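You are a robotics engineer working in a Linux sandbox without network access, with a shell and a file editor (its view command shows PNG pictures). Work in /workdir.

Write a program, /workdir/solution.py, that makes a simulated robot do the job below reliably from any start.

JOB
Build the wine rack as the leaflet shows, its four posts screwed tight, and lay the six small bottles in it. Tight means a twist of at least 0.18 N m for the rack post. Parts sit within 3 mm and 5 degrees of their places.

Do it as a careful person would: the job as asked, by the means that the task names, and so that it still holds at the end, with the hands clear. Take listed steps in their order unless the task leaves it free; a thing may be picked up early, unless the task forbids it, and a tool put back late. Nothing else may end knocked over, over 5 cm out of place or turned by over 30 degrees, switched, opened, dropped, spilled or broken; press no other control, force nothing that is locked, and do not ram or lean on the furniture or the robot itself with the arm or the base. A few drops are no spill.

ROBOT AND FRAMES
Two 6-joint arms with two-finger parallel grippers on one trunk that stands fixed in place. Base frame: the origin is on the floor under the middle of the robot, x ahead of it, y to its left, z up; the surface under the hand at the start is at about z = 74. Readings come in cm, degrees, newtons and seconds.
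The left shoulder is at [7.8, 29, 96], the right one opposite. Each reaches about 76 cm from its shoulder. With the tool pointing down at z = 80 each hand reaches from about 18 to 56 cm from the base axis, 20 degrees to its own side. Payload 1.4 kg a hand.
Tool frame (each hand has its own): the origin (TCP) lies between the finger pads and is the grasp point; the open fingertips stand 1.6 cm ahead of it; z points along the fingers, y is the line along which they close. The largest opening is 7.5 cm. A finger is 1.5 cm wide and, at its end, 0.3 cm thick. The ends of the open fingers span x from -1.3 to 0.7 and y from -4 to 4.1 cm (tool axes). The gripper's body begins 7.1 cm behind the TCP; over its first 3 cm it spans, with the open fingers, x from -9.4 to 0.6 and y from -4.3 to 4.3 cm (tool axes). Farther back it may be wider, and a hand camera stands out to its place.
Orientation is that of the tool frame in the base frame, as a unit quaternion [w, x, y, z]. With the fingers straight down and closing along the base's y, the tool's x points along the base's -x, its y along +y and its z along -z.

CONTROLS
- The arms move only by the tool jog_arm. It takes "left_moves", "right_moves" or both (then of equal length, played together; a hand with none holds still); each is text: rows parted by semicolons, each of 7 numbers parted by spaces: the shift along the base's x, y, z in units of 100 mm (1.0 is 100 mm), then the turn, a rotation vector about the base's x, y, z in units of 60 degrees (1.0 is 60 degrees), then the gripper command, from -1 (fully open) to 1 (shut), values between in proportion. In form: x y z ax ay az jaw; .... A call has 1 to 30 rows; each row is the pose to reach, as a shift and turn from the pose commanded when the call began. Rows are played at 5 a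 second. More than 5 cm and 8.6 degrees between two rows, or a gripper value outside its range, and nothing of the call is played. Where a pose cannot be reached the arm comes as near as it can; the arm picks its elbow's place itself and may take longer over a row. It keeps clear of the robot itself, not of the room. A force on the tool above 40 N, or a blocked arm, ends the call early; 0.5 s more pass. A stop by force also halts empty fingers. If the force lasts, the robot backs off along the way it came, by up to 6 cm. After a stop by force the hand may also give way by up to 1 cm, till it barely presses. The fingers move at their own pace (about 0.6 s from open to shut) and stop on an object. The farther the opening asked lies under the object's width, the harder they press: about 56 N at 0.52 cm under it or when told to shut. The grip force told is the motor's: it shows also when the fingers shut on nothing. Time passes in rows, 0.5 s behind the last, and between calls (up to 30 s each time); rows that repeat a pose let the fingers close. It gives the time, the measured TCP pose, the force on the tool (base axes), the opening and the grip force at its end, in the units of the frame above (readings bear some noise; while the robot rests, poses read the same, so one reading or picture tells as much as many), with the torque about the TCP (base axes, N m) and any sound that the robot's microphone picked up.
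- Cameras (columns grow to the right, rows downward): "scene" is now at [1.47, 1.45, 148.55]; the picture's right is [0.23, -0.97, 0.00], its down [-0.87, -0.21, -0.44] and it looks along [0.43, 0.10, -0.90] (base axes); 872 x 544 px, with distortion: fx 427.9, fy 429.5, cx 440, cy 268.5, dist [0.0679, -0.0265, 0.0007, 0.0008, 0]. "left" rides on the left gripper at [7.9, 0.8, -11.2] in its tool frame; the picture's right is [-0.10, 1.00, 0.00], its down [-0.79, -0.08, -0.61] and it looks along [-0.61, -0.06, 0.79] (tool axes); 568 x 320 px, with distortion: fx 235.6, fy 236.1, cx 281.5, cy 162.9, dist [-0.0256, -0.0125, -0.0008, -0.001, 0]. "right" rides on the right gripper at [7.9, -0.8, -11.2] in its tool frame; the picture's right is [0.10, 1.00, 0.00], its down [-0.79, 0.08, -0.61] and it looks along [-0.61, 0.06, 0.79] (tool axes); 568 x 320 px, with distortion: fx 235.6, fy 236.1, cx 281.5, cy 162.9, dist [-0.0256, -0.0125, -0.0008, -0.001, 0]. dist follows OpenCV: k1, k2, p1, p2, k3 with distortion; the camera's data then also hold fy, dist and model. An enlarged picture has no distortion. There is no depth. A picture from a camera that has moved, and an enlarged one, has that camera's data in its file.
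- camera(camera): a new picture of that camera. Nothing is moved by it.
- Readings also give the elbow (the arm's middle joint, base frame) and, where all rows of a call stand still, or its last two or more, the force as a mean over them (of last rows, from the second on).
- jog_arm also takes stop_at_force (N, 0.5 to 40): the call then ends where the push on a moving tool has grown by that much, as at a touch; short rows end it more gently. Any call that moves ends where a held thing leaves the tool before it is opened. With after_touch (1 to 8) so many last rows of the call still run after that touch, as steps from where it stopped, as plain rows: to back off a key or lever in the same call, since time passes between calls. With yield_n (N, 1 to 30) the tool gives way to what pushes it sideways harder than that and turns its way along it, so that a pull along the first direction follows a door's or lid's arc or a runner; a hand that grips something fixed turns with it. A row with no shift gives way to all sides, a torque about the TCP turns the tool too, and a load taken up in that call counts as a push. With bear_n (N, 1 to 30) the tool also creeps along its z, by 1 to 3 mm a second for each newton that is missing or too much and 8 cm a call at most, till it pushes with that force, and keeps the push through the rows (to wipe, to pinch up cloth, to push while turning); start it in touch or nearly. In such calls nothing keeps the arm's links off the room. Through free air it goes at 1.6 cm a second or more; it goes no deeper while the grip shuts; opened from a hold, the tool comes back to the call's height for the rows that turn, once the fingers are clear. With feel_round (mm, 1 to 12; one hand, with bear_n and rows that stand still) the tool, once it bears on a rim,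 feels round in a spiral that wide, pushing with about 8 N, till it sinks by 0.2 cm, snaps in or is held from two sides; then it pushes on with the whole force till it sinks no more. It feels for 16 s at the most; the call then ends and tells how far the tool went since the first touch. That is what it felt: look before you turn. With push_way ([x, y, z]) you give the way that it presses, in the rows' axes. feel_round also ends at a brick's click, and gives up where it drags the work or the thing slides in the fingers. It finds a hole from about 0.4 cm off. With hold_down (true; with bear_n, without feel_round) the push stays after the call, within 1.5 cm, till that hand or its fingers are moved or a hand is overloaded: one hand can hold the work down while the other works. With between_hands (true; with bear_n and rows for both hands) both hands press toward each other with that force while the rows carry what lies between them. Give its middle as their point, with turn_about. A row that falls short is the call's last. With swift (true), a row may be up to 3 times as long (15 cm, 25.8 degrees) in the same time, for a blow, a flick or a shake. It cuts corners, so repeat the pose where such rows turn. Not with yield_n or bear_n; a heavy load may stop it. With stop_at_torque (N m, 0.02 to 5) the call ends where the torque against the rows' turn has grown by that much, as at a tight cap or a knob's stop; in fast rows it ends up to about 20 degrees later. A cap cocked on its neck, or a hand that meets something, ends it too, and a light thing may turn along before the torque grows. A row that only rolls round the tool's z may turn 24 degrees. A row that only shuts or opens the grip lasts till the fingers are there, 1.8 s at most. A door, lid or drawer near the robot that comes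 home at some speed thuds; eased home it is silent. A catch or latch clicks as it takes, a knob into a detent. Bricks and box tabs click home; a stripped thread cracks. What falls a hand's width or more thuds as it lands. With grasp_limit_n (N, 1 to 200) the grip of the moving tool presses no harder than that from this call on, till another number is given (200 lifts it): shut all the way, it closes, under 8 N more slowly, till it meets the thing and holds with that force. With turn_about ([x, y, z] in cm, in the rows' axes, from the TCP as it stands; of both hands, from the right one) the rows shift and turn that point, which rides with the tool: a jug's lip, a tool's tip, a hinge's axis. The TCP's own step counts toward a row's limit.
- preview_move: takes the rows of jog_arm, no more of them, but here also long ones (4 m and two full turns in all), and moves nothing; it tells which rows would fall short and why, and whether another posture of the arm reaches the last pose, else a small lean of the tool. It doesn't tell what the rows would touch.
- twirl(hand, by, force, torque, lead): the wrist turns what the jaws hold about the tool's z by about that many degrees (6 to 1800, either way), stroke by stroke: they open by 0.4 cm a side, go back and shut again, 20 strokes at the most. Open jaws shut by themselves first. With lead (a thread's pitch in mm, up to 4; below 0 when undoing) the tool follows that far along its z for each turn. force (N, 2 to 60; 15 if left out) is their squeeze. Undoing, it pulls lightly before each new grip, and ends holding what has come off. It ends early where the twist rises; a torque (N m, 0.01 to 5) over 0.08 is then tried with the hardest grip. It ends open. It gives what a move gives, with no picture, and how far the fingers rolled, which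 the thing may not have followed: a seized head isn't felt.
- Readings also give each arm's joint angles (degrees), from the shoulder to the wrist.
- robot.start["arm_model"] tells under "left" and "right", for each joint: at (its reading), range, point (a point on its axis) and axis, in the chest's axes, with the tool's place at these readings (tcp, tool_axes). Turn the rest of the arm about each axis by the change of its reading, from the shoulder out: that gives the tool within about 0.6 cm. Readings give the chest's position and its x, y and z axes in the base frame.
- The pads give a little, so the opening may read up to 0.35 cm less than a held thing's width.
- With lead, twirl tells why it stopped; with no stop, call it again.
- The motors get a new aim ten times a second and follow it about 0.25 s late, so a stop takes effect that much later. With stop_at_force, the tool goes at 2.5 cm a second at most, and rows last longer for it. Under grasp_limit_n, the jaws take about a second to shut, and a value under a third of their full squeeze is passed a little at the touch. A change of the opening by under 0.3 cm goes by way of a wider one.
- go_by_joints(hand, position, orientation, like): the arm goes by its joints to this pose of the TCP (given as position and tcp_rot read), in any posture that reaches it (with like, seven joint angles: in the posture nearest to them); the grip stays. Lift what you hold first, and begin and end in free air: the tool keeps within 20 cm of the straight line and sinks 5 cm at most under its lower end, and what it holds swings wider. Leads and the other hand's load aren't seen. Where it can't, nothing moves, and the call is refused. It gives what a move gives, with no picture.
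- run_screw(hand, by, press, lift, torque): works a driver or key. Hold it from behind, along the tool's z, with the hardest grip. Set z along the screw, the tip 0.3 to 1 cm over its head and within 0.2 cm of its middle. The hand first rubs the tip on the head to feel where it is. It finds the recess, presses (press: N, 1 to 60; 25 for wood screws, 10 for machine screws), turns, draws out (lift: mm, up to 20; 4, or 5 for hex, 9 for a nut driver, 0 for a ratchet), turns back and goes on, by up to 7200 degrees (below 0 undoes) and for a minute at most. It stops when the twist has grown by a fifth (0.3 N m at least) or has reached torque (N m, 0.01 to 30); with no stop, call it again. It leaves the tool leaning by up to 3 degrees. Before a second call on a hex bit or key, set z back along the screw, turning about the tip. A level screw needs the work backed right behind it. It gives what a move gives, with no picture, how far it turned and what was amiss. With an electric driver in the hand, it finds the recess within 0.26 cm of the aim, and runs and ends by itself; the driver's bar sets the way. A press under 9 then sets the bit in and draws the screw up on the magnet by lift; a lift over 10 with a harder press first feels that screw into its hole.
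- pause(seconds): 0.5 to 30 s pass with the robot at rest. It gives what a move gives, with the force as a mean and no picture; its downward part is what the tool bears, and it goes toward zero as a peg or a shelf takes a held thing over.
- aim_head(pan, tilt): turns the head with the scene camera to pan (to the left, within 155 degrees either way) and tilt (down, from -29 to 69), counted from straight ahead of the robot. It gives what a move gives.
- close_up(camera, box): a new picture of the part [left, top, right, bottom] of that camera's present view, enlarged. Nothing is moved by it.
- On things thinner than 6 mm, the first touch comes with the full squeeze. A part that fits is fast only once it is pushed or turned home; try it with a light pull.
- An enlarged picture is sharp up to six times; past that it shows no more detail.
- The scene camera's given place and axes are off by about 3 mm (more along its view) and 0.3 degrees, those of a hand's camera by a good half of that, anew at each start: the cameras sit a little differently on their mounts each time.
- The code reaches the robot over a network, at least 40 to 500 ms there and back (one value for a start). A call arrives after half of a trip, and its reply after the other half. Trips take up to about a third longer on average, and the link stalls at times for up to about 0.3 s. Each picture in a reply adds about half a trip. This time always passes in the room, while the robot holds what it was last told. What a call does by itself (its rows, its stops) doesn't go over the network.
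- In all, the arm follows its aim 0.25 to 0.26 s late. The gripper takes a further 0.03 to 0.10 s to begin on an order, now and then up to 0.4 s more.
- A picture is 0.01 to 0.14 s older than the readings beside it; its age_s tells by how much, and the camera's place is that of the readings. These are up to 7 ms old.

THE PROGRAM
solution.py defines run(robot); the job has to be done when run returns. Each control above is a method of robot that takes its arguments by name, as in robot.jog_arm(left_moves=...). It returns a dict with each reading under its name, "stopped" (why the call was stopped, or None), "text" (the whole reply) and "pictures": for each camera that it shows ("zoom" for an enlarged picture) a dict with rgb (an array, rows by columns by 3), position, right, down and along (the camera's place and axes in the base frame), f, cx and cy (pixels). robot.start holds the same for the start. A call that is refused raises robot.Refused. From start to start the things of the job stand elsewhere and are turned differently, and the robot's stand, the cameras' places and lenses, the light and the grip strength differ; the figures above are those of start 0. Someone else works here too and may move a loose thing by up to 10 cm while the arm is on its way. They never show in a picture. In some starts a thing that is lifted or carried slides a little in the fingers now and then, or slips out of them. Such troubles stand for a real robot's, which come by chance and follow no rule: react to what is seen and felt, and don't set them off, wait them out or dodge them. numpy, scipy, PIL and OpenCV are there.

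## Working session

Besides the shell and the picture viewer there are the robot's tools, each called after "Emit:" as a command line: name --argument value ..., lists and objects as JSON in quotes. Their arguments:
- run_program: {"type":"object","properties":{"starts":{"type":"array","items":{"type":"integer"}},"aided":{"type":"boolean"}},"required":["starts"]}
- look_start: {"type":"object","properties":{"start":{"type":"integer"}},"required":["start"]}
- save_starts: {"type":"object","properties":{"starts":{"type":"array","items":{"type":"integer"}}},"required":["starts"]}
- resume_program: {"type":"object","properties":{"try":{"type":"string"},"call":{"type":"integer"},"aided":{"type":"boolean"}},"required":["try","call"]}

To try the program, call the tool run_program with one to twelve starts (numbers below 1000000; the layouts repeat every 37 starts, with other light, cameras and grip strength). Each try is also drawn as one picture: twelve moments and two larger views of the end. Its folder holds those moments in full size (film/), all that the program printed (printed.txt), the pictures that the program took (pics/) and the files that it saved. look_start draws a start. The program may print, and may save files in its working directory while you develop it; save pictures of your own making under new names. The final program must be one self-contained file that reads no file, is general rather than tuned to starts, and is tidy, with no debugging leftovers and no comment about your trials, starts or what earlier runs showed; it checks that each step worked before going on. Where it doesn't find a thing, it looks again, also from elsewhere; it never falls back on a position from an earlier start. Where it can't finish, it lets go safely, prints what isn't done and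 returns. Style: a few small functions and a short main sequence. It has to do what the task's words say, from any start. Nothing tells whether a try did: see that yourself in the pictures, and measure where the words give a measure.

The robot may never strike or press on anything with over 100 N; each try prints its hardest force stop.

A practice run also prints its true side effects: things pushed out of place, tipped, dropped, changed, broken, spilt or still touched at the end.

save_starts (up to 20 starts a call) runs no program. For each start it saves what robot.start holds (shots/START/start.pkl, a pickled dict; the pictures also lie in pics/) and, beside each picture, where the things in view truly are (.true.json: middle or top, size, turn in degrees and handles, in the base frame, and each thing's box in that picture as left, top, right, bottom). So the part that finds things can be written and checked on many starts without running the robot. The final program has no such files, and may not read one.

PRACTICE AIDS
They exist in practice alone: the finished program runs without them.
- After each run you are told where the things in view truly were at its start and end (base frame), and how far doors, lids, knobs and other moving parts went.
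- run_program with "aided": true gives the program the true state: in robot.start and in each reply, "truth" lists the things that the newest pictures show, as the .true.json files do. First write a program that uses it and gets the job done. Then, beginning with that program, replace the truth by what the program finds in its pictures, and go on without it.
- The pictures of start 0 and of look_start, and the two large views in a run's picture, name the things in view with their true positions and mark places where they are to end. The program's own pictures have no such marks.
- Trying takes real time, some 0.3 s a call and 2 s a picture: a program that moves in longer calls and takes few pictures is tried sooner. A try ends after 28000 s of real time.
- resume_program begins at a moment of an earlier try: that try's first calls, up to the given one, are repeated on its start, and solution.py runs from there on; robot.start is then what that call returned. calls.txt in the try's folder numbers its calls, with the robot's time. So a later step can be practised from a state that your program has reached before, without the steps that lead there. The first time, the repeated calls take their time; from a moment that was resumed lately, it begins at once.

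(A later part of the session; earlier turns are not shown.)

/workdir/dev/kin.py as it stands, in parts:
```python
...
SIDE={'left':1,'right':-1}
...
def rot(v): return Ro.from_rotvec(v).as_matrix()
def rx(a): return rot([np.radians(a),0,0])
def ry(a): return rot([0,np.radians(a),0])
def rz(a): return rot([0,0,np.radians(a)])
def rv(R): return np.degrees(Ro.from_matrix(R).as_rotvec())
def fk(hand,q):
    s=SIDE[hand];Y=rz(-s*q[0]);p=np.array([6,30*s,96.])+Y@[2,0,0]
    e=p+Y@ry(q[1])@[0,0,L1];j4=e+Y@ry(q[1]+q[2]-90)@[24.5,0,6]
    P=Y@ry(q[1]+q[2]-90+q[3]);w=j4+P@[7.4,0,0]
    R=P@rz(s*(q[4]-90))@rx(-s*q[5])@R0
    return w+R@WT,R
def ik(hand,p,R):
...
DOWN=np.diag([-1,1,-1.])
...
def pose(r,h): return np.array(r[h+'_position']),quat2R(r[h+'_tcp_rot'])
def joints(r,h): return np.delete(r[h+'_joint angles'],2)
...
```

```bash
cd /workdir/dev; cat > xl.py <<'EOF'
"""experiment helpers"""
import pickle,os
from kin import *
class X:
    def __init__(s,robot):
        s.robot=robot;s.r=robot.start;s.jaw={'left':-1,'right':-1};s.log=[];s.n=0
        s.cmd={h:pose(s.r,h) for h in SIDE}
    def rows(s,h,poses,jaw=None):
        p0,R0_=s.cmd[h]
        if jaw is not None: s.jaw[h]=jaw
        return ';'.join(' '.join('%.5f'%v for v in [*((p-p0)/10),*(rv(R@R0_.T)/60),s.jaw[h]]) for p,R in poses)
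    def play(s,plans,jaw=None,**kw):
        n=max(len(v) for v in plans.values())
        for k in range(0,n,30):
            pl={h:(v+[v[-1]]*(n-len(v)))[k:k+30] for h,v in plans.items()}
            s.r=s.robot.jog_arm(**{h+'_moves':s.rows(h,v,jaw) for h,v in pl.items()},**kw)
            for h,v in pl.items(): s.cmd[h]=v[-1]
            if s.r['stopped']:
                print('STOP',s.r['stopped'])
                for h in pl: s.cmd[h]=pose(s.r,h)
                break
        return s.r
    def line(s,h,p,R,step=3,ang=6,n=1):
        p0,R0_=s.cmd[h];p=np.array(p,float);v=rv(R@R0_.T)
        n=max(n,int(np.ceil(max(np.linalg.norm(p-p0)/step,np.linalg.norm(v)/ang))))
        return [(p0+(p-p0)*k/n,rot(np.radians(v)*k/n)@R0_) for k in range(1,n+1)]
    def jpath(s,h,q):
        q0=ik(h,*s.cmd[h])[0];q=np.array(q,float)
        for n in range(1,200):
            P=[fk(h,q0+(q-q0)*k/n) for k in range(n+1)]
            if all(np.linalg.norm(a[0]-b[0])<4 and np.linalg.norm(rv(a[1]@b[1].T))<8 for a,b in zip(P,P[1:])): return P[1:]
    def go(s,h,p,R,jaw=None,**kw): return s.play({h:s.line(h,p,R)},jaw,**kw)
    def goj(s,h,p,R): return s.play({h:s.jpath(h,ik(h,p,R)[0])})
    def err(s,h,p=None,R=None):
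        if p is None: p,R=s.cmd[h]
        a,b=pose(s.r,h);return np.r_[a-p,rv(b@R.T)]
    def park(s,hands=('left','right')):
        pl={}
        for h in hands:
            q=ik(h,*s.cmd[h])[0];q[1]-=12;q[2]-=0;q[3]-=8
            pl[h]=s.jpath(h,q)
        s.play(pl)
        s.play({h:s.jpath(h,[-95,-20,110,65,90,0]) for h in hands})
    def shot(s,cam,box=None,tag=''):
        r=s.robot.camera(camera=cam) if box is None else s.robot.close_up(camera=cam,box=[int(round(b)) for b in box])
        pic=list(r['pictures'].values())[0]
        s.log.append(dict(tag=tag,cam=cam,pic=pic,r={k:v for k,v in s.r.items() if k!='pictures'},truth=r.get('truth'),cmd=dict(s.cmd)))
        return pic
    def save(s): pickle.dump(s.log,open('log.pkl','wb'))
def project(c,P):
    d=np.asarray(P,float)-c['position'];z=d@c['along'];x=d@c['right']/z;y=d@c['down']/z
    if 'dist' in c:
        k1,k2,p1,p2,k3=c['dist'];r2=x*x+y*y;g=1+k1*r2+k2*r2*r2
        x,y=x*g+2*p1*x*y+p2*(r2+2*x*x),y*g+p1*(r2+2*y*y)+2*p2*x*y
    return np.stack([c['cx']+c['f']*x,c['cy']+c.get('fy',c['f'])*y],-1)
EOF
cat > ../solution.py <<'EOF'
import sys,os
sys.path.insert(0,'/workdir/dev')
from xl import *
def run(robot):
    print(os.getcwd())
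    x=X(robot)
    x.park();print(x.r['text'])
    x.r=robot.aim_head(pan=0,tilt=60)
    c=x.shot('scene',tag='full')
    for P in [(37.5,-12.5,75)]:
        u=project(c,P);x.shot('scene',[u[0]-100,u[1]-62,u[0]+100,u[1]+62],'base')
    for P in [(35,-36,75),(35,11,75)]:
        u=project(c,P);x.shot('scene',[u[0]-150,u[1]-94,u[0]+150,u[1]+94],'rails')
    h='right'
    x.goj(h,[30,-25,99],DOWN)
    k=0
    for p,R in [([35,-15,95],DOWN),([37,-12,86],DOWN),([37,-12,86],rz(45)@DOWN),([37,-12,86],rz(90)@DOWN),([37,-12,86],rz(90)@ry(-25)@DOWN),([37,-12,86],ry(-25)@DOWN),([37,-12,86],DOWN),([37,-12,86],rz(-45)@DOWN),([37,-12,86],rx(25)@DOWN),([37,-12,86],rx(-15)@DOWN),([37,-12,86],DOWN),([40,-20,86],DOWN),([34,-20,86],DOWN),([37,-12,86],DOWN)]:
        x.go(h,p,R);print(k,x.r['t'],x.err(h),x.r[h+'_contact_force'],x.r[h+'_torque'])
        x.r=robot.pause(seconds=1);print('   ',x.err(h))
        x.shot(h,tag='pose%d'%k);x.shot(h,[0,0,568,320],tag='posez%d'%k);k+=1
    p,R=x.cmd[h]
    for ax in range(3):
        for d in [1,2,3,4,5,6,7,8,7,6,5,4,3,2,1,0]:
            q=p.copy();q[ax]+=d*.15
            x.go(h,q,R);print(ax,d*.15,x.err(h,p,R),joints(x.r,h))
    x.save()
EOF
```

```text
(no output)
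```

Emit:
run_program --starts '[5]' --aided true

```text
start 5: the program ran to its end; ended at 94 s after 112 calls; force stops 0; side effects: none; picture: runs/006_start5/film.png
truly, at the start (base frame, cm): slate base middle [37.5, -12.5, 76.1], turned -90.0 degrees; neck rail middle [35.0, 8.5, 76.6], turned 0.0 degrees; bottle rail middle [35.0, 13.7, 76.2], turned 0.0 degrees; cross tie middle [43.5, 19.5, 75.4], turned 0.0 degrees; small merlot bottle middle [22.7, -2.8, 83.2], turned -172.0 degrees; small merlot bottle middle [29.3, 40.8, 83.2], turned -130.0 degrees; small merlot bottle middle [39.9, 25.1, 84.0], turned 109.0 degrees; neck rail middle [35.0, -33.5, 76.6], turned 0.0 degrees; bottle rail middle [35.0, -38.7, 76.2], turned 0.0 degrees; cross tie middle [25.5, -56.7, 75.4], turned -111.0 degrees; small merlot bottle middle [43.6, -61.9, 83.2], turned 21.0 degrees; small merlot bottle middle [50.5, -26.6, 83.2], turned 72.0 degrees; small merlot bottle middle [45.9, -50.0, 84.0], turned 26.0 degrees; rack post middle [36.6, 38.0, 79.0], turned -100.0 degrees; rack post middle [25.6, 27.2, 79.8], turned 172.0 degrees; rack post middle [57.4, -39.6, 79.0], turned -112.0 degrees
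truly, at the end (base frame, cm): slate base middle [37.5, -12.5, 76.1], turned -90.0 degrees; neck rail middle [35.0, 8.5, 76.6], turned 0.0 degrees; bottle rail middle [35.0, 13.7, 76.2], turned 0.0 degrees; cross tie middle [43.5, 19.5, 75.4], turned 0.0 degrees; small merlot bottle middle [22.7, -2.8, 83.2], turned -172.0 degrees; small merlot bottle middle [29.3, 40.8, 83.2], turned -130.0 degrees; small merlot bottle middle [39.9, 25.1, 84.0], turned 109.0 degrees; neck rail middle [35.0, -33.5, 76.6], turned 0.0 degrees; bottle rail middle [35.0, -38.7, 76.2], turned 0.0 degrees; cross tie middle [25.5, -56.7, 75.4], turned -111.0 degrees; small merlot bottle middle [43.6, -61.9, 83.2], turned 21.0 degrees; small merlot bottle middle [50.5, -26.6, 83.2], turned 72.0 degrees; small merlot bottle middle [45.9, -50.0, 84.0], turned 26.0 degrees; rack post middle [36.6, 38.0, 79.0], turned -100.0 degrees; rack post middle [25.6, 27.2, 79.8], turned 172.0 degrees; rack post middle [57.4, -39.6, 79.0], turned -112.0 degrees
8]
1 0.6 [ 0.4    0.19  -0.14  -0.344 -0.688  0.344] [27.2 32.4 90.6 56.5 90.6 27. ]
1 0.75 [ 0.37   0.24  -0.14  -0.344 -0.688  0.229] [27.3 32.4 90.6 56.5 90.6 27.1]
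1 0.8999999999999999 [ 0.27   0.42  -0.13  -0.344 -0.688  0.344] [27.6 32.4 90.6 56.5 90.6 27.3]
1 1.05 [ 0.24   0.52  -0.11  -0.344 -0.688  0.344] [27.8 32.4 90.6 56.5 90.6 27.5]
1 1.2 [ 0.18   0.61  -0.11  -0.344 -0.688  0.344] [27.9 32.5 90.6 56.6 90.6 27.6]
1 1.05 [ 0.19   0.61  -0.1   -0.344 -0.688  0.344] [27.9 32.4 90.5 56.5 90.6 27.6]
1 0.8999999999999999 [ 0.2    0.61  -0.1   -0.344 -0.688  0.344] [27.9 32.4 90.5 56.5 90.6 27.6]
1 0.75 [ 0.21   0.6   -0.1   -0.344 -0.688  0.229] [27.8 32.4 90.5 56.5 90.6 27.6]
1 0.6 [ 0.26   0.53  -0.11  -0.344 -0.688  0.115] [27.7 32.4 90.5 56.5 90.6 27.6]
1 0.44999999999999996 [ 0.31   0.46  -0.1   -0.344 -0.802 -0.   ] [27.6 32.4 90.5 56.5 90.6 27.6]
1 0.3 [ 0.33   0.45  -0.11  -0.344 -0.802 -0.   ] [27.6 32.4 90.5 56.5 90.6 27.6]
1 0.15 [ 0.34   0.43  -0.11  -0.344 -0.802 -0.   ] [27.5 32.4 90.6 56.5 90.6 27.5]
1 0.0 [ 0.3    0.41  -0.11  -0.344 -0.688 -0.   ] [27.5 32.4 90.6 56.4 90.6 27.5]
2 0.15 [ 0.31   0.36  -0.11  -0.344 -0.688 -0.115] [27.4 32.4 90.6 56.5 90.6 27.5]
2 0.3 [ 0.29   0.33  -0.11  -0.344 -0.688 -0.115] [27.4 32.4 90.6 56.5 90.6 27.5]
2 0.44999999999999996 [ 0.3    0.28  -0.1   -0.458 -0.688 -0.115] [27.4 32.4 90.6 56.5 90.6 27.5]
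2 0.6 [ 0.26   0.26  -0.08  -0.344 -0.458 -0.229] [27.3 32.4 90.6 56.7 90.6 27.5]
2 0.75 [ 0.16   0.21  -0.06  -0.458 -0.344 -0.229] [27.3 32.4 90.6 57.  90.6 27.5]
2 0.8999999999999999 [ 0.09   0.14  -0.03  -0.573 -0.115 -0.229] [27.3 32.4 90.6 57.2 90.6 27.5]
2 1.05 [-0.06   0.06   0.01  -0.802  0.229 -0.229] [27.3 32.4 90.6 57.7 90.6 27.5]
2 1.2 [-0.16   0.02   0.03  -0.917  0.458 -0.229] [27.3 32.3 90.6 58.  90.6 27.5]
2 1.05 [-0.16   0.02   0.04  -0.917  0.458 -0.229] [27.3 32.3 90.6 58.  90.6 27.5]
2 0.8999999999999999 [-0.13   0.03   0.04  -0.917  0.458 -0.229] [27.3 32.3 90.6 57.9 90.6 27.5]
2 0.75 [-0.08   0.02   0.02  -0.917  0.458 -0.229] [27.3 32.3 90.6 57.8 90.6 27.5]
2 0.6 [-0.06   0.02   0.01  -0.802  0.344 -0.229] [27.3 32.3 90.6 57.8 90.6 27.5]
2 0.44999999999999996 [-0.06   0.02   0.01  -0.802  0.344 -0.229] [27.3 32.3 90.6 57.8 90.6 27.5]
2 0.3 [-0.05   0.01   0.    -0.802  0.344 -0.229] [27.3 32.3 90.6 57.7 90.6 27.5]
2 0.15 [-0.05   0.01   0.    -0.802  0.344 -0.229] [27.3 32.3 90.6 57.7 90.6 27.5]
2 0.0 [-0.05   0.01  -0.01  -0.802  0.344 -0.229] [27.3 32.3 90.6 57.7 90.6 27.5]
```

```bash
cd /workdir; ls runs/006_start5; head -120 runs/006_start5/printed.txt
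```

```text
calls.txt
film
film.png
log.pkl
pics
printed.txt
solution.py
/workdir/runs/006_start5
t: 4.3
left_position: [3.94, 53.78, 103.41]
left_tcp_rot: [-0.138, 0.715, -0.666, -0.163]
left_contact_force: [1.0, 3.3, 4.2]
left_torque: [-0.04, 0.07, -0.02]
left_width: 7.49
left_finger_force: 0.0
left_joint angles: [-94.1, -19.0, 0.0, 108.7, 65.7, 91.1, -0.3]
left_elbow: [6.52, 23.38, 120.99]
right_position: [4.18, -53.51, 102.96]
right_tcp_rot: [0.135, 0.725, 0.659, -0.151]
right_contact_force: [0.5, -3.9, 3.0]
right_torque: [0.11, -0.08, -0.05]
right_width: 7.49
right_finger_force: 0.0
right_joint angles: [-94.1, -18.7, 0.0, 109.3, 66.0, 90.7, 1.2]
right_elbow: [6.51, -23.51, 120.99]
left joints allow a turn about the tool's z of: [130.0, -130.0]
right joints allow a turn about the tool's z of: [130.0, -130.0]
chest position: [0.0, 0.0, 95.99]
chest axes: [[1.0, 0.0, 0.0], [0.0, 1.0, 0.0], [0.0, 0.0, 1.0]]
head pan, tilt: [-4.3, 62.0]
0 10.4 [-1.08  -0.55   0.01   0.344  1.719  1.146] [-4.9, -2.4, -1.5] [-0.03, 0.16, 0.07]
    [-0.97  -0.42   0.05   0.229  1.604  0.573]
1 13.5 [-0.47  -0.13   1.1    0.688  0.573  0.573] [0.9, -1.3, 3.1] [0.0, 0.11, 0.06]
    [-0.24   0.     1.04   1.031  0.115  0.458]
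2 17.4 [-0.55  -0.19   0.43   0.46   0.687 -2.653] [-5.4, -5.1, -0.7] [0.05, 0.1, -0.07]
    [-0.47  -0.23   0.45   0.46   0.687 -1.418]
3 21.3 [-0.51  -0.34  -0.69  -0.81   2.268 -2.43 ] [6.2, 3.6, -0.3] [-0.01, 0.17, -0.09]
    [-0.4   -0.26  -0.7   -0.729  2.188 -1.458]
4 24.6 [-0.48  -0.51  -0.7   -3.222  2.171 -1.179] [5.6, 4.8, 0.6] [-0.11, 0.05, -0.05]
    [-0.4   -0.09  -0.68  -1.665  1.933 -0.484]
5 29.8 [-0.32  -0.27  -0.69   0.225  0.738  2.164] [-0.6, -2.3, -3.6] [0.06, -0.04, 0.09]
    [-0.25  -0.29  -0.56   0.299  0.514  0.771]
6 33.1 [ 0.64   0.2    0.16   0.229 -3.093 -0.687] [-5.8, -3.1, -0.5] [-0.01, -0.11, -0.08]
    [ 0.06   0.05   0.27  -0.115 -1.604 -0.458]
7 37.0 [-0.3   -0.17  -0.78  -1.555  1.636  2.546] [6.2, 3.1, -1.1] [-0.13, 0.06, 0.1]
    [-0.23  -0.12  -0.8   -1.555  1.637  1.056]
8 41.3 [-0.45  -0.18  -0.13  -1.571  1.752 -1.02 ] [0.9, 0.8, -0.6] [-0.11, 0.09, -0.05]
    [-0.4   -0.17  -0.14  -1.347  1.404 -0.51 ]
9 45.0 [ 0.28   0.55   0.28   3.18  -0.962  0.589] [-5.8, -5.2, -0.3] [0.12, -0.08, 0.05]
    [ 0.11   0.13   0.41   1.674 -0.751  0.446]
10 47.9 [-0.53  -0.5   -0.66  -2.981  1.949 -0.803] [5.3, 3.4, 0.7] [-0.13, 0.08, -0.07]
    [-0.4   -0.2   -0.79  -1.948  1.604 -0.802]
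11 50.8 [-0.53  -0.25  -0.7   -1.489  1.948 -1.718] [4.2, 2.1, -0.1] [-0.05, 0.12, -0.09]
    [-0.51  -0.33  -0.68  -1.375  1.948 -0.917]
12 53.5 [-0.46  -0.56  -0.25  -1.604  2.52   0.573] [4.9, -0.3, 1.0] [-0.06, 0.08, 0.06]
    [-0.15  -0.44  -0.35  -1.26   1.719  0.458]
13 56.3 [ 0.65  -0.26   0.15   0.458 -2.291  1.031] [-5.2, -2.8, -0.1] [-0.02, -0.09, 0.08]
    [ 0.35  -0.35   0.22   0.    -1.604  0.344]
0 0.15 [ 0.46  -0.3    0.33   0.115 -1.719  0.344] [26.6 30.7 92.  55.7 90.7 26.2]
0 0.3 [ 0.62  -0.22   0.37   0.115 -1.719  0.344] [26.6 31.1 91.4 56.  90.7 26.2]
0 0.44999999999999996 [ 0.62  -0.23   0.29   0.    -1.49   0.344] [26.6 31.3 91.3 56.  90.7 26.2]
0 0.6 [ 0.73  -0.19   0.34   0.115 -1.719  0.229] [26.5 31.4 91.  56.1 90.7 26.2]
0 0.75 [ 0.91  -0.13   0.32   0.115 -1.719  0.229] [26.5 31.7 90.5 56.2 90.7 26.2]
0 0.8999999999999999 [ 0.96  -0.18   0.26   0.    -1.604  0.229] [26.4 32.  90.3 56.3 90.7 26.2]
0 1.05 [ 1.06  -0.16   0.3    0.115 -1.604  0.229] [26.4 32.1 90.  56.4 90.7 26.2]
0 1.2 [ 1.24  -0.09   0.22   0.115 -1.604  0.229] [26.3 32.5 89.4 56.5 90.7 26.2]
0 1.05 [ 1.22  -0.06   0.23   0.115 -1.604  0.229] [26.4 32.5 89.4 56.6 90.7 26.2]
0 0.8999999999999999 [ 1.22   0.01   0.24   0.115 -1.719  0.229] [26.5 32.5 89.4 56.5 90.7 26.2]
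0 0.75 [ 1.21   0.01   0.24   0.115 -1.719  0.229] [26.5 32.5 89.4 56.5 90.7 26.2]
0 0.6 [ 1.22   0.01   0.24   0.115 -1.719  0.229] [26.5 32.5 89.5 56.5 90.7 26.2]
0 0.44999999999999996 [ 1.22   0.01   0.24   0.115 -1.719  0.229] [26.5 32.5 89.5 56.5 90.7 26.2]
0 0.3 [ 1.14   0.03   0.23   0.115 -1.719  0.229] [26.6 32.5 89.6 56.4 90.6 26.2]
0 0.15 [ 0.88  -0.07   0.04  -0.115 -1.146  0.458] [26.6 32.4 90.1 56.4 90.6 26.2]
0 0.0 [ 0.68  -0.16  -0.08  -0.344 -0.917  0.458] [26.6 32.4 90.5 56.4 90.6 26.2]
1 0.15 [ 0.61  -0.15  -0.14  -0.344 -0.802  0.229] [26.6 32.4 90.6 56.4 90.6 26.4]
1 0.3 [ 0.54  -0.05  -0.12  -0.229 -0.802  0.344] [26.8 32.4 90.6 56.4 90.6 26.6]
1 0.44999999999999996 [ 0.47   0.09  -0.12  -0.344 -0.688  0.344] [27.1 32.4 90.6 56.4 90.6 26.8]
1 0.6 [ 0.4    0.19  -0.14  -0.344 -0.688  0.344] [27.2 32.4 90.6 56.5 90.6 27. ]
1 0.75 [ 0.37   0.24  -0.14  -0.344 -0.688  0.229] [27.3 32.4 90.6 56.5 90.6 27.1]
1 0.8999999999999999 [ 0.27   0.42  -0.13  -0.344 -0.688  0.344] [27.6 32.4 90.6 56.5 90.6 27.3]
1 1.05 [ 0.24   0.52  -0.11  -0.344 -0.688  0.344] [27.8 32.4 90.6 56.5 90.6 27.5]
1 1.2 [ 0.18   0.61  -0.11  -0.344 -0.688  0.344] [27.9 32.5 90.6 56.6 90.6 27.6]
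1 1.05 [ 0.19   0.61  -0.1   -0.344 -0.688  0.344] [27.9 32.4 90.5 56.5 90.6 27.6]
1 0.8999999999999999 [ 0.2    0.61  -0.1   -0.344 -0.688  0.344] [27.9 32.4 90.5 56.5 90.6 27.6]
1 0.75 [ 0.21   0.6   -0.1   -0.344 -0.688  0.229] [27.8 32.4 90.5 56.5 90.6 27.6]
1 0.6 [ 0.26   0.53  -0.11  -0.344 -0.688  0.115] [27.7 32.4 90.5 56.5 90.6 27.6]
1 0.44999999999999996 [ 0.31   0.46  -0.1   -0.344 -0.802 -0.   ] [27.6 32.4 90.5 56.5 90.6 27.6]
1 0.3 [ 0.33   0.45  -0.11  -0.344 -0.802 -0.   ] [27.6 32.4 90.5 56.5 90.6 27.6]
1 0.15 [ 0.34   0.43  -0.11  -0.344 -0.802 -0.   ] [27.5 32.4 90.6 56.5 90.6 27.5]
1 0.0 [ 0.3    0.41  -0.11  -0.344 -0.688 -0.   ] [27.5 32.4 90.6 56.4 90.6 27.5]
2 0.15 [ 0.31   0.36  -0.11  -0.344 -0.688 -0.115] [27.4 32.4 90.6 56.5 90.6 27.5]
2 0.3 [ 0.29   0.33  -0.11  -0.344 -0.688 -0.115] [27.4 32.4 90.6 56.5 90.6 27.5]
2 0.44999999999999996 [ 0.3    0.28  -0.1   -0.458 -0.688 -0.115] [27.4 32.4 90.6 56.5 90.6 27.5]
2 0.6 [ 0.26   0.26  -0.08  -0.344 -0.458 -0.229] [27.3 32.4 90.6 56.7 90.6 27.5]
2 0.75 [ 0.16   0.21  -0.06  -0.458 -0.344 -0.229] [27.3 32.4 90.6 57.  90.6 27.5]
2 0.8999999999999999 [ 0.09   0.14  -0.03  -0.573 -0.115 -0.229] [27.3 32.4 90.6 57.2 90.6 27.5]
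2 1.05 [-0.06   0.06   0.01  -0.802  0.229 -0.229] [27.3 32.4 90.6 57.7 90.6 27.5]
2 1.2 [-0.16   0.02   0.03  -0.917  0.458 -0.229] [27.3 32.3 90.6 58.  90.6 27.5]
2 1.05 [-0.16   0.02   0.04  -0.917  0.458 -0.229] [27.3 32.3 90.6 58.  90.6 27.5]
2 0.8999999999999999 [-0.13   0.03   0.04  -0.917  0.458 -0.229] [27.3 32.3 90.6 57.9 90.6 27.5]
2 0.75 [-0.08   0.02   0.02  -0.917  0.458 -0.229] [27.3 32.3 90.6 57.8 90.6 27.5]
2 0.6 [-0.06   0.02   0.01  -0.802  0.344 -0.229] [27.3 32.3 90.6 57.8 90.6 27.5]
2 0.44999999999999996 [-0.06   0.02   0.01  -0.802  0.344 -0.229] [27.3 32.3 90.6 57.8 90.6 27.5]
2 0.3 [-0.05   0.01   0.    -0.802  0.344 -0.229] [27.3 32.3 90.6 57.7 90.6 27.5]
2 0.15 [-0.05   0.01   0.    -0.802  0.344 -0.229] [27.3 32.3 90.6 57.7 90.6 27.5]
2 0.0 [-0.05   0.01  -0.01  -0.802  0.344 -0.229] [27.3 32.3 90.6 57.7 90.6 27.5]
```

View /workdir/runs/006_start5/film.png

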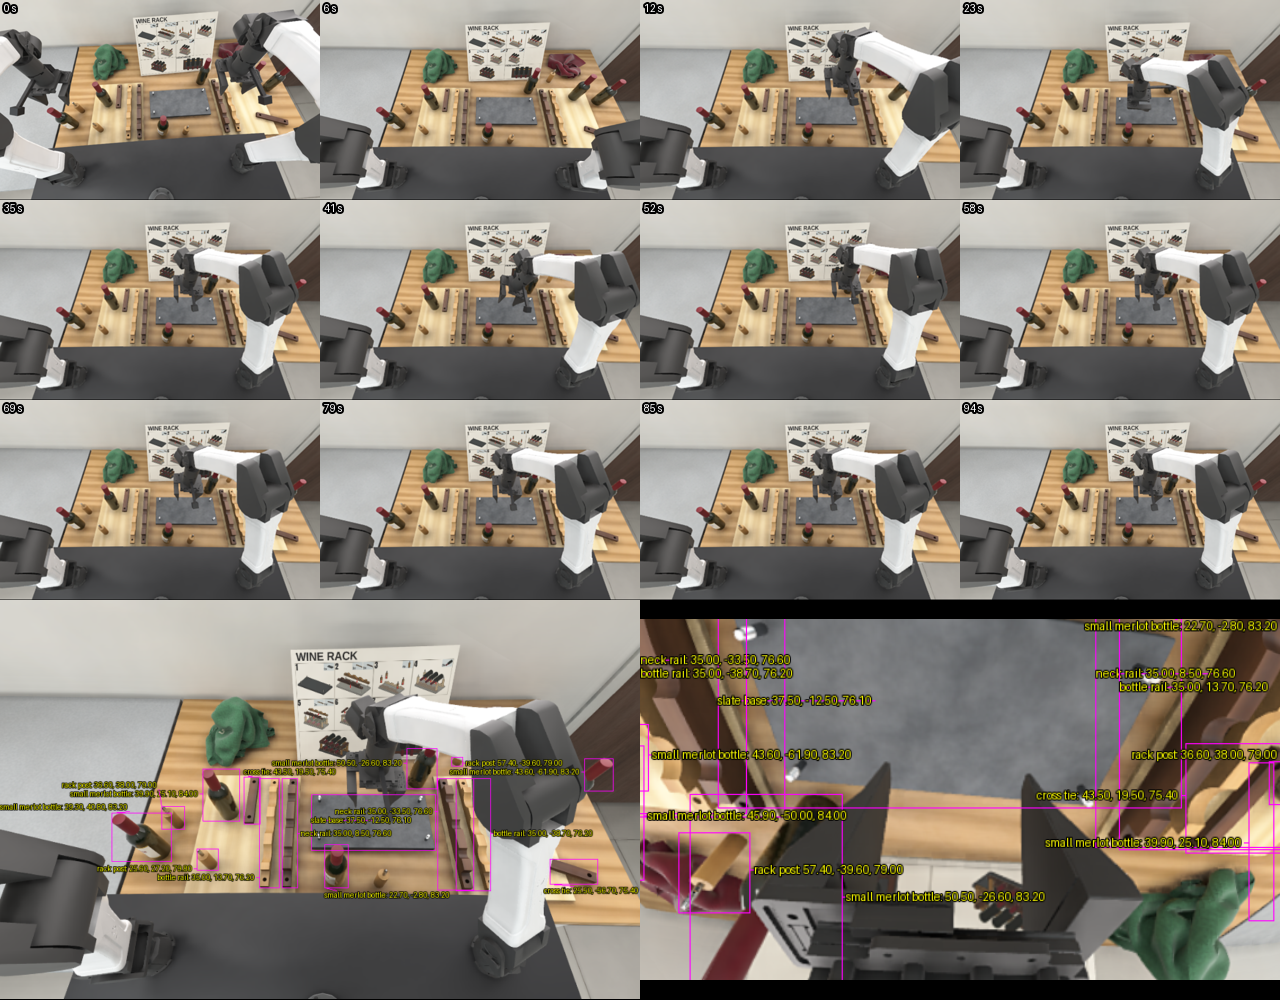

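```bash
cd /workdir; ls runs/006_start5/pics | grep png | tr '\n' ' '; python3 - <<'EOF'
import pickle,cv2,numpy as np
L=pickle.load(open('runs/006_start5/log.pkl','rb'))
for e in L[:6]: print(e['tag'],e['pic']['rgb'].shape,{k:v for k,v in e['pic'].items() if k!='rgb'},len(e['truth'] or []))
ims=[e['pic']['rgb'][...,::-1] for e in L if e['tag'].startswith('posez')][:12]
ims=[cv2.resize(i,(568,320)) for i in ims]
cv2.imwrite('dev/t.png',np.vstack([np.hstack(ims[i*3:i*3+3]) for i in range(4)]))
for i in (1,2,3): cv2.imwrite(f'dev/t{i}.png',L[i]['pic']['rgb'][...,::-1])
EOF
```

```text
000_left.png 000_right.png 000_scene.png 005_scene.png 006_zoom.png 007_zoom.png 008_zoom.png 013_right.png 014_zoom.png 017_right.png 018_zoom.png 022_right.png 023_zoom.png 027_right.png 028_zoom.png 031_right.png 032_zoom.png 036_right.png 037_zoom.png 040_right.png 041_zoom.png 045_right.png 046_zoom.png 050_right.png 051_zoom.png 055_right.png 056_zoom.png 059_right.png 060_zoom.png 064_right.png 065_zoom.png 068_right.png 069_zoom.png 073_right.png 074_zoom.png full (544, 872, 3) {'position': array([2.0700e+00, 1.0000e-02, 1.4896e+02]), 'right': array([ 0.0013, -1.    ,  0.    ]), 'down': array([-0.8653, -0.0011, -0.5012]), 'along': array([ 5.012e-01,  6.000e-04, -8.653e-01]), 'f': 419.6, 'cx': 440.0, 'cy': 268.5, 'fy': 421.1, 'dist': array([ 0.0679, -0.0265,  0.0007,  0.0008,  0.    ]), 'model': 'radial', 'age_s': 0.022} 16
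base (545, 872, 3) {'position': array([2.0700e+00, 1.0000e-02, 1.4896e+02]), 'right': array([ 0.0013, -1.    ,  0.    ]), 'down': array([-0.8653, -0.0011, -0.5012]), 'along': array([ 5.012e-01,  6.000e-04, -8.653e-01]), 'f': 1845.9, 'cx': 153.7, 'cy': 126.5, 'age_s': 0.022} 16
rails (545, 872, 3) {'position': array([2.0700e+00, 1.0000e-02, 1.4896e+02]), 'right': array([ 0.0013, -1.    ,  0.    ]), 'down': array([-0.8653, -0.0011, -0.5012]), 'along': array([ 5.012e-01,  6.000e-04, -8.653e-01]), 'f': 1229.1, 'cx': -106.5, 'cy': 141.2, 'age_s': 0.032} 16
rails (545, 872, 3) {'position': array([2.0700e+00, 1.0000e-02, 1.4896e+02]), 'right': array([ 0.0013, -1.    ,  0.    ]), 'down': array([-0.8653, -0.0011, -0.5012]), 'along': array([ 5.012e-01,  6.000e-04, -8.653e-01]), 'f': 1228.6, 'cx': 599.2, 'cy': 144.2, 'age_s': 0.031} 16
pose0 (320, 568, 3) {'position': array([ 26.39, -16.39, 106.49]), 'right': array([-0.1084,  0.994 ,  0.0083]), 'down': array([0.803 , 0.0826, 0.5903]), 'along': array([ 0.5861,  0.0706, -0.8072]), 'f': 235.6, 'cx': 281.5, 'cy': 162.9, 'fy': 236.1, 'dist': array([-0.0256, -0.0125, -0.0008, -0.001 ,  0.    ]), 'model': 'radial', 'age_s': 0.04} 16
posez0 (319, 568, 3) {'position': array([ 26.39, -16.39, 106.49]), 'right': array([-0.1084,  0.994 ,  0.0083]), 'down': array([0.8029, 0.0826, 0.5903]), 'along': array([ 0.5861,  0.0707, -0.8072]), 'f': 191.7, 'cx': 274.1, 'cy': 162.2, 'age_s': 0.03} 16
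```

View /workdir/dev/t.png

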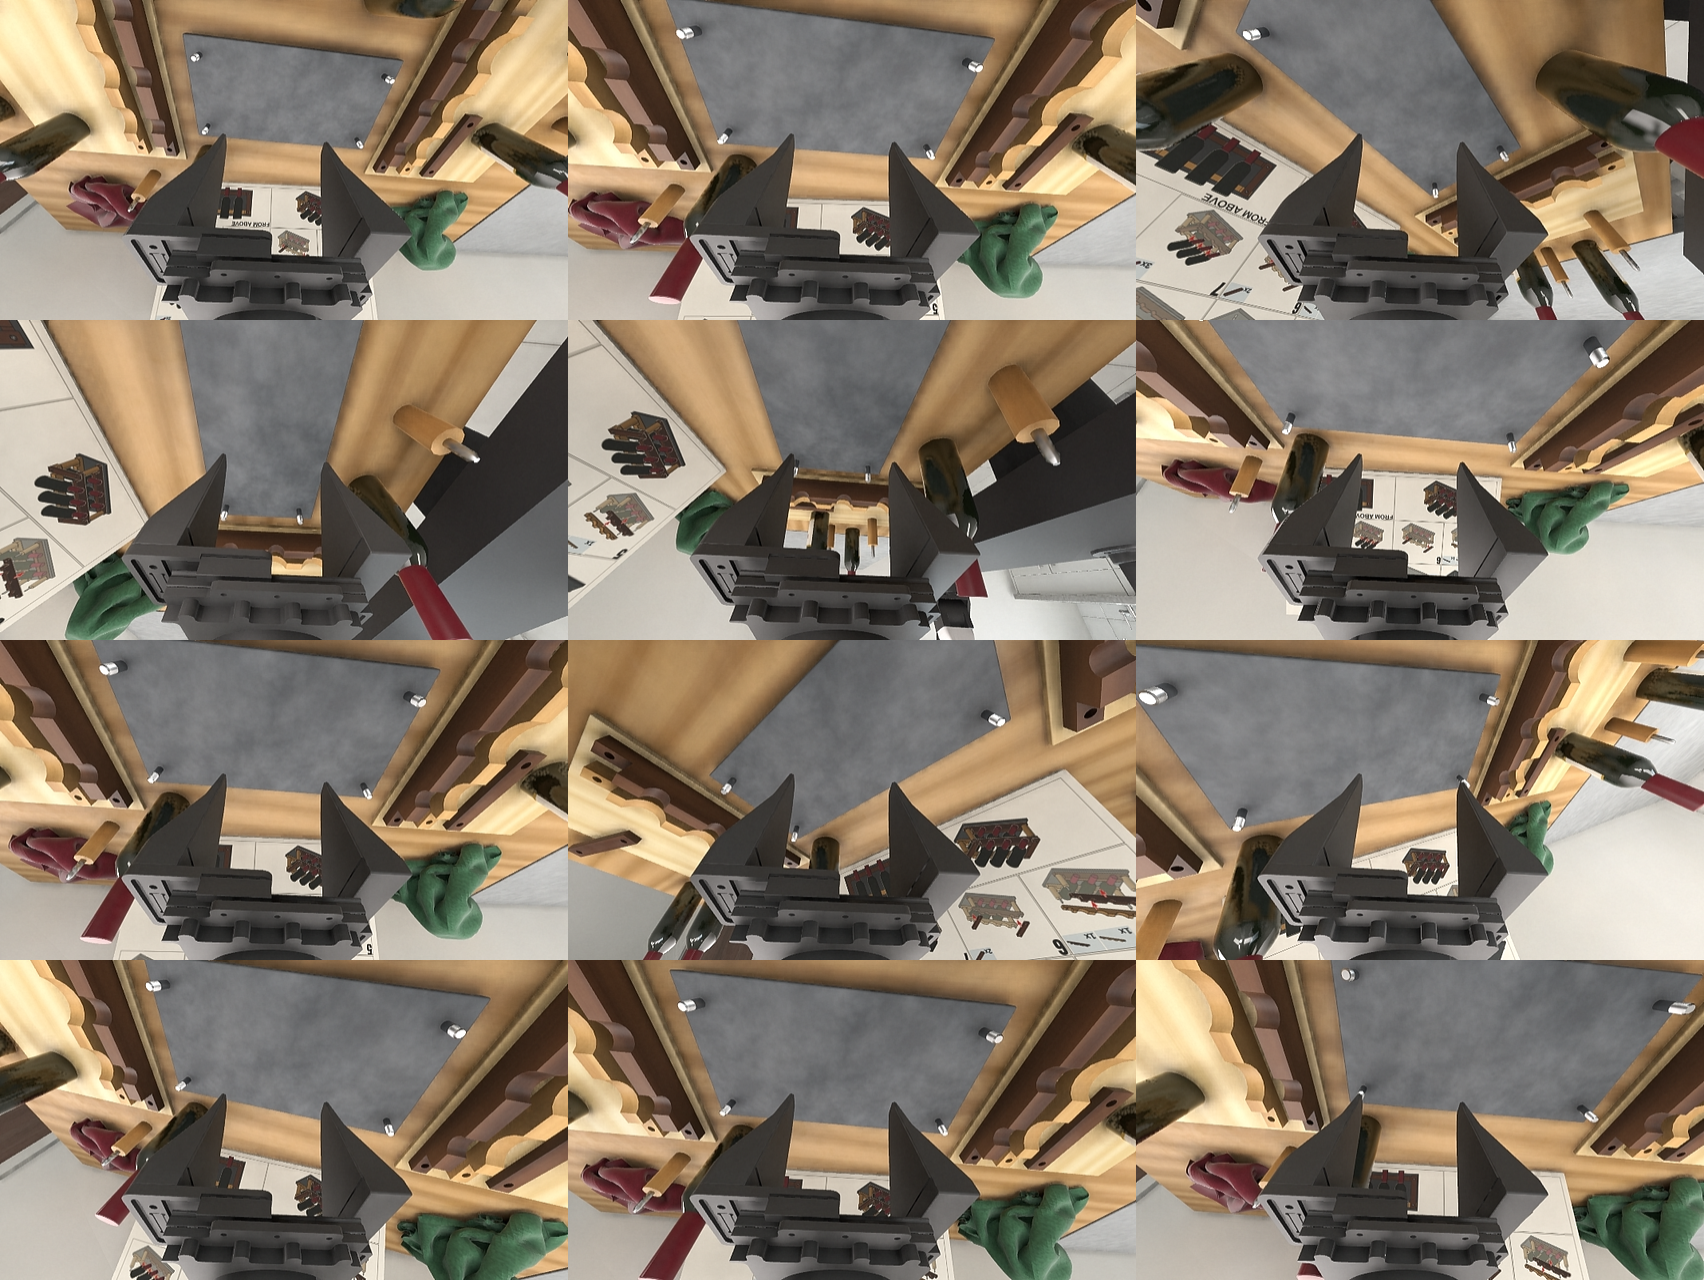

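View /workdir/dev/t3.png

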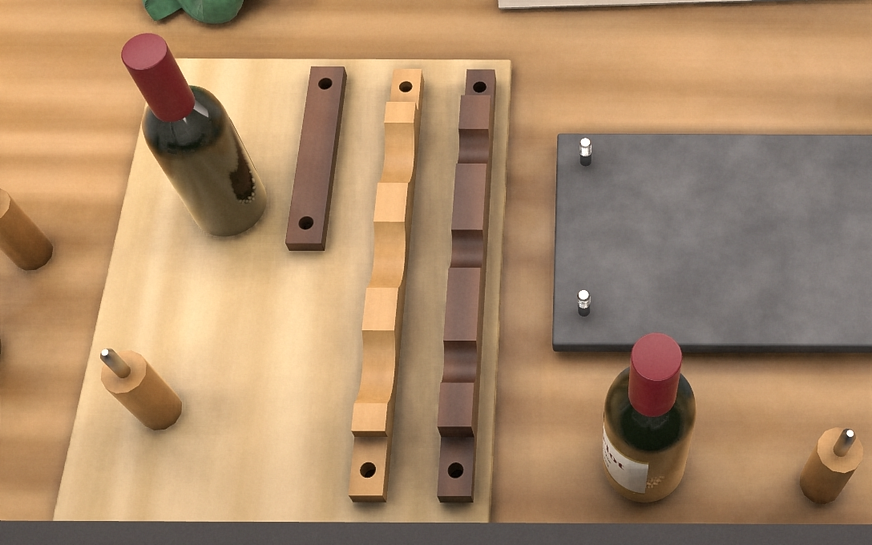

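```bash
cd /workdir/dev; cat > ../solution.py <<'EOF'
import sys,os
sys.path.insert(0,'/workdir/dev')
from xl import *
def run(robot):
    x=X(robot)
    x.park()
    x.r=robot.aim_head(pan=0,tilt=60)
    c=x.shot('scene',tag='full')
    T=robot.start['truth']
    def z(P,tag,w=73):
        u=project(c,P);x.shot('scene',[u[0]-w,u[1]-w*.62,u[0]+w,u[1]+w*.62],tag)
    z((37.5,-2,76),'baseL');z((37.5,-23,76),'baseR')
    z((27,13,76),'railnear');z((43,15,76),'railfar');z((25.6,27.2,80),'post');z((39.9,25.1,84),'bottle');z((29.3,40.8,84),'bottle2')
    h='right'
    x.goj(h,[30,-25,99],DOWN)
    x.go(h,[37,-12,95],DOWN)
    x.go(h,[37,-12,86],rz(90)@DOWN)
    x.go(h,[36,-8,82],rz(90)@ry(-25)@DOWN);robot.pause(seconds=1)
    x.shot(h,tag='side');x.shot(h,[200,100,380,220],'sidez');x.shot(h,[380,20,568,160],'postz')
    x.go(h,[37,-12,86],rz(90)@DOWN)
    x.go(h,[37,-20,84],DOWN);robot.pause(seconds=1)
    x.shot(h,tag='stud');x.shot(h,[50,0,250,140],'studz')
    x.go(h,[37,-12,90],DOWN);x.go(h,[37,-12,90],DOWN,jaw=1);robot.pause(seconds=1)
    x.shot(h,tag='shut')
    z((37,-12,98),'hand',110)
    x.go(h,[37,-12,90],DOWN,jaw=-1)
    x.go(h,[37,-12,90],rz(90)@DOWN);robot.pause(seconds=1)
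    x.shot('scene',tag='h');z((37,-12,98),'hand',110)
    x.go(h,[37,-12,98],rz(90)@DOWN)
    x.go(h,[35,10,103],rz(90)@ry(-80)@DOWN);robot.pause(seconds=1)
    z((35,0,103),'handside',150)
    x.go(h,[40,10,103],rx(90)@DOWN);robot.pause(seconds=1)
    z((40,0,103),'handside2',150)
    x.save()
EOF
```

```text
(no output)
```

Emit:
run_program --starts '[5]'

```text
start 5: the program crashed; ended at 6 s after 4 calls; force stops 0; side effects: none; picture: runs/007_start5/film.png
truly, at the start (base frame, cm): slate base middle [37.5, -12.5, 76.1], turned -90.0 degrees; neck rail middle [35.0, 8.5, 76.6], turned 0.0 degrees; bottle rail middle [35.0, 13.7, 76.2], turned 0.0 degrees; cross tie middle [43.5, 19.5, 75.4], turned 0.0 degrees; small merlot bottle middle [22.7, -2.8, 83.2], turned -172.0 degrees; small merlot bottle middle [29.3, 40.8, 83.2], turned -130.0 degrees; small merlot bottle middle [39.9, 25.1, 84.0], turned 109.0 degrees; neck rail middle [35.0, -33.5, 76.6], turned 0.0 degrees; bottle rail middle [35.0, -38.7, 76.2], turned 0.0 degrees; cross tie middle [25.5, -56.7, 75.4], turned -111.0 degrees; small merlot bottle middle [43.6, -61.9, 83.2], turned 21.0 degrees; small merlot bottle middle [50.5, -26.6, 83.2], turned 72.0 degrees; small merlot bottle middle [45.9, -50.0, 84.0], turned 26.0 degrees; rack post middle [36.6, 38.0, 79.0], turned -100.0 degrees; rack post middle [25.6, 27.2, 79.8], turned 172.0 degrees; rack post middle [57.4, -39.6, 79.0], turned -112.0 degrees
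truly, at the end (base frame, cm): slate base middle [37.5, -12.5, 76.1], turned -90.0 degrees; neck rail middle [35.0, 8.5, 76.6], turned 0.0 degrees; bottle rail middle [35.0, 13.7, 76.2], turned 0.0 degrees; cross tie middle [43.5, 19.5, 75.4], turned 0.0 degrees; small merlot bottle middle [22.7, -2.8, 83.2], turned -172.0 degrees; small merlot bottle middle [29.3, 40.8, 83.2], turned -130.0 degrees; small merlot bottle middle [39.9, 25.1, 84.0], turned 109.0 degrees; neck rail middle [35.0, -33.5, 76.6], turned 0.0 degrees; bottle rail middle [35.0, -38.7, 76.2], turned 0.0 degrees; cross tie middle [25.5, -56.7, 75.4], turned -111.0 degrees; small merlot bottle middle [43.6, -61.9, 83.2], turned 21.0 degrees; small merlot bottle middle [50.5, -26.6, 83.2], turned 72.0 degrees; small merlot bottle middle [45.9, -50.0, 84.0], turned 26.0 degrees; rack post middle [36.6, 38.0, 79.0], turned -100.0 degrees; rack post middle [25.6, 27.2, 79.8], turned 172.0 degrees; rack post middle [57.4, -39.6, 79.0], turned -112.0 degrees
Traceback (most recent call last):
  File "solution.py", line 9, in run
    T=robot.start['truth']
      ~~~~~~~~~~~^^^^^^^^^
KeyError: 'truth'
```

Emit:
run_program --starts '[5]' --aided true

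```text
start 5: the program ran to its end; ended at 47 s after 41 calls; force stops 0; side effects: none; picture: runs/008_start5/film.png
truly, at the start (base frame, cm): slate base middle [37.5, -12.5, 76.1], turned -90.0 degrees; neck rail middle [35.0, 8.5, 76.6], turned 0.0 degrees; bottle rail middle [35.0, 13.7, 76.2], turned 0.0 degrees; cross tie middle [43.5, 19.5, 75.4], turned 0.0 degrees; small merlot bottle middle [22.7, -2.8, 83.2], turned -172.0 degrees; small merlot bottle middle [29.3, 40.8, 83.2], turned -130.0 degrees; small merlot bottle middle [39.9, 25.1, 84.0], turned 109.0 degrees; neck rail middle [35.0, -33.5, 76.6], turned 0.0 degrees; bottle rail middle [35.0, -38.7, 76.2], turned 0.0 degrees; cross tie middle [25.5, -56.7, 75.4], turned -111.0 degrees; small merlot bottle middle [43.6, -61.9, 83.2], turned 21.0 degrees; small merlot bottle middle [50.5, -26.6, 83.2], turned 72.0 degrees; small merlot bottle middle [45.9, -50.0, 84.0], turned 26.0 degrees; rack post middle [36.6, 38.0, 79.0], turned -100.0 degrees; rack post middle [25.6, 27.2, 79.8], turned 172.0 degrees; rack post middle [57.4, -39.6, 79.0], turned -112.0 degrees
truly, at the end (base frame, cm): slate base middle [37.5, -12.5, 76.1], turned -90.0 degrees; neck rail middle [35.0, 8.5, 76.6], turned 0.0 degrees; bottle rail middle [35.0, 13.7, 76.2], turned 0.0 degrees; cross tie middle [43.5, 19.5, 75.4], turned 0.0 degrees; small merlot bottle middle [22.7, -2.8, 83.2], turned -172.0 degrees; small merlot bottle middle [29.3, 40.8, 83.2], turned -130.0 degrees; small merlot bottle middle [39.9, 25.1, 84.0], turned 109.0 degrees; neck rail middle [35.0, -33.5, 76.6], turned 0.0 degrees; bottle rail middle [35.0, -38.7, 76.2], turned 0.0 degrees; cross tie middle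 [25.5, -56.7, 75.4], turned -111.0 degrees; small merlot bottle middle [43.6, -61.9, 83.2], turned 21.0 degrees; small merlot bottle middle [50.5, -26.6, 83.2], turned 72.0 degrees; small merlot bottle middle [45.9, -50.0, 84.0], turned 26.0 degrees; rack post middle [36.6, 38.0, 79.0], turned -100.0 degrees; rack post middle [25.6, 27.2, 79.8], turned 172.0 degrees; rack post middle [21.5, -13.5, 79.0], turned 65.0 degrees
```

```bash
cd /workdir; python3 - <<'EOF'
import pickle,cv2,numpy as np
L=pickle.load(open('runs/008_start5/log.pkl','rb'))
for i,e in enumerate(L): print(i,e['tag'],e['pic']['rgb'].shape,e['pic']['f'])
def im(i,sz=(872,545)): return cv2.resize(L[i]['pic']['rgb'][...,::-1],sz)
cv2.imwrite('dev/t.png',np.vstack([np.hstack([im(1),im(3)]),np.hstack([im(5),im(7)])]))
cv2.imwrite('dev/t1.png',np.vstack([np.hstack([im(9),im(10)]),np.hstack([im(12),im(13)])]))
cv2.imwrite('dev/t2.png',np.vstack([np.hstack([im(14),im(16)]),np.hstack([im(17),im(18)])]))
EOF
```

```text
0 full (544, 872, 3) 419.6
1 baseL (545, 872, 3) 2511.6
2 baseR (545, 872, 3) 2549.1
3 railnear (545, 872, 3) 2523.9
4 railfar (545, 872, 3) 2523.9
5 post (545, 872, 3) 2535.1
6 bottle (545, 872, 3) 2557.6
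7 bottle2 (545, 872, 3) 2550.8
8 side (320, 568, 3) 235.6
9 sidez (319, 568, 3) 623.0
10 postz (319, 568, 3) 458.3
11 stud (320, 568, 3) 235.6
12 studz (319, 568, 3) 492.9
13 shut (320, 568, 3) 235.6
14 hand (545, 872, 3) 1683.9
15 h (544, 872, 3) 419.6
16 hand (545, 872, 3) 1683.9
17 handside (545, 872, 3) 1229.9
18 handside2 (545, 872, 3) 1229.9
```

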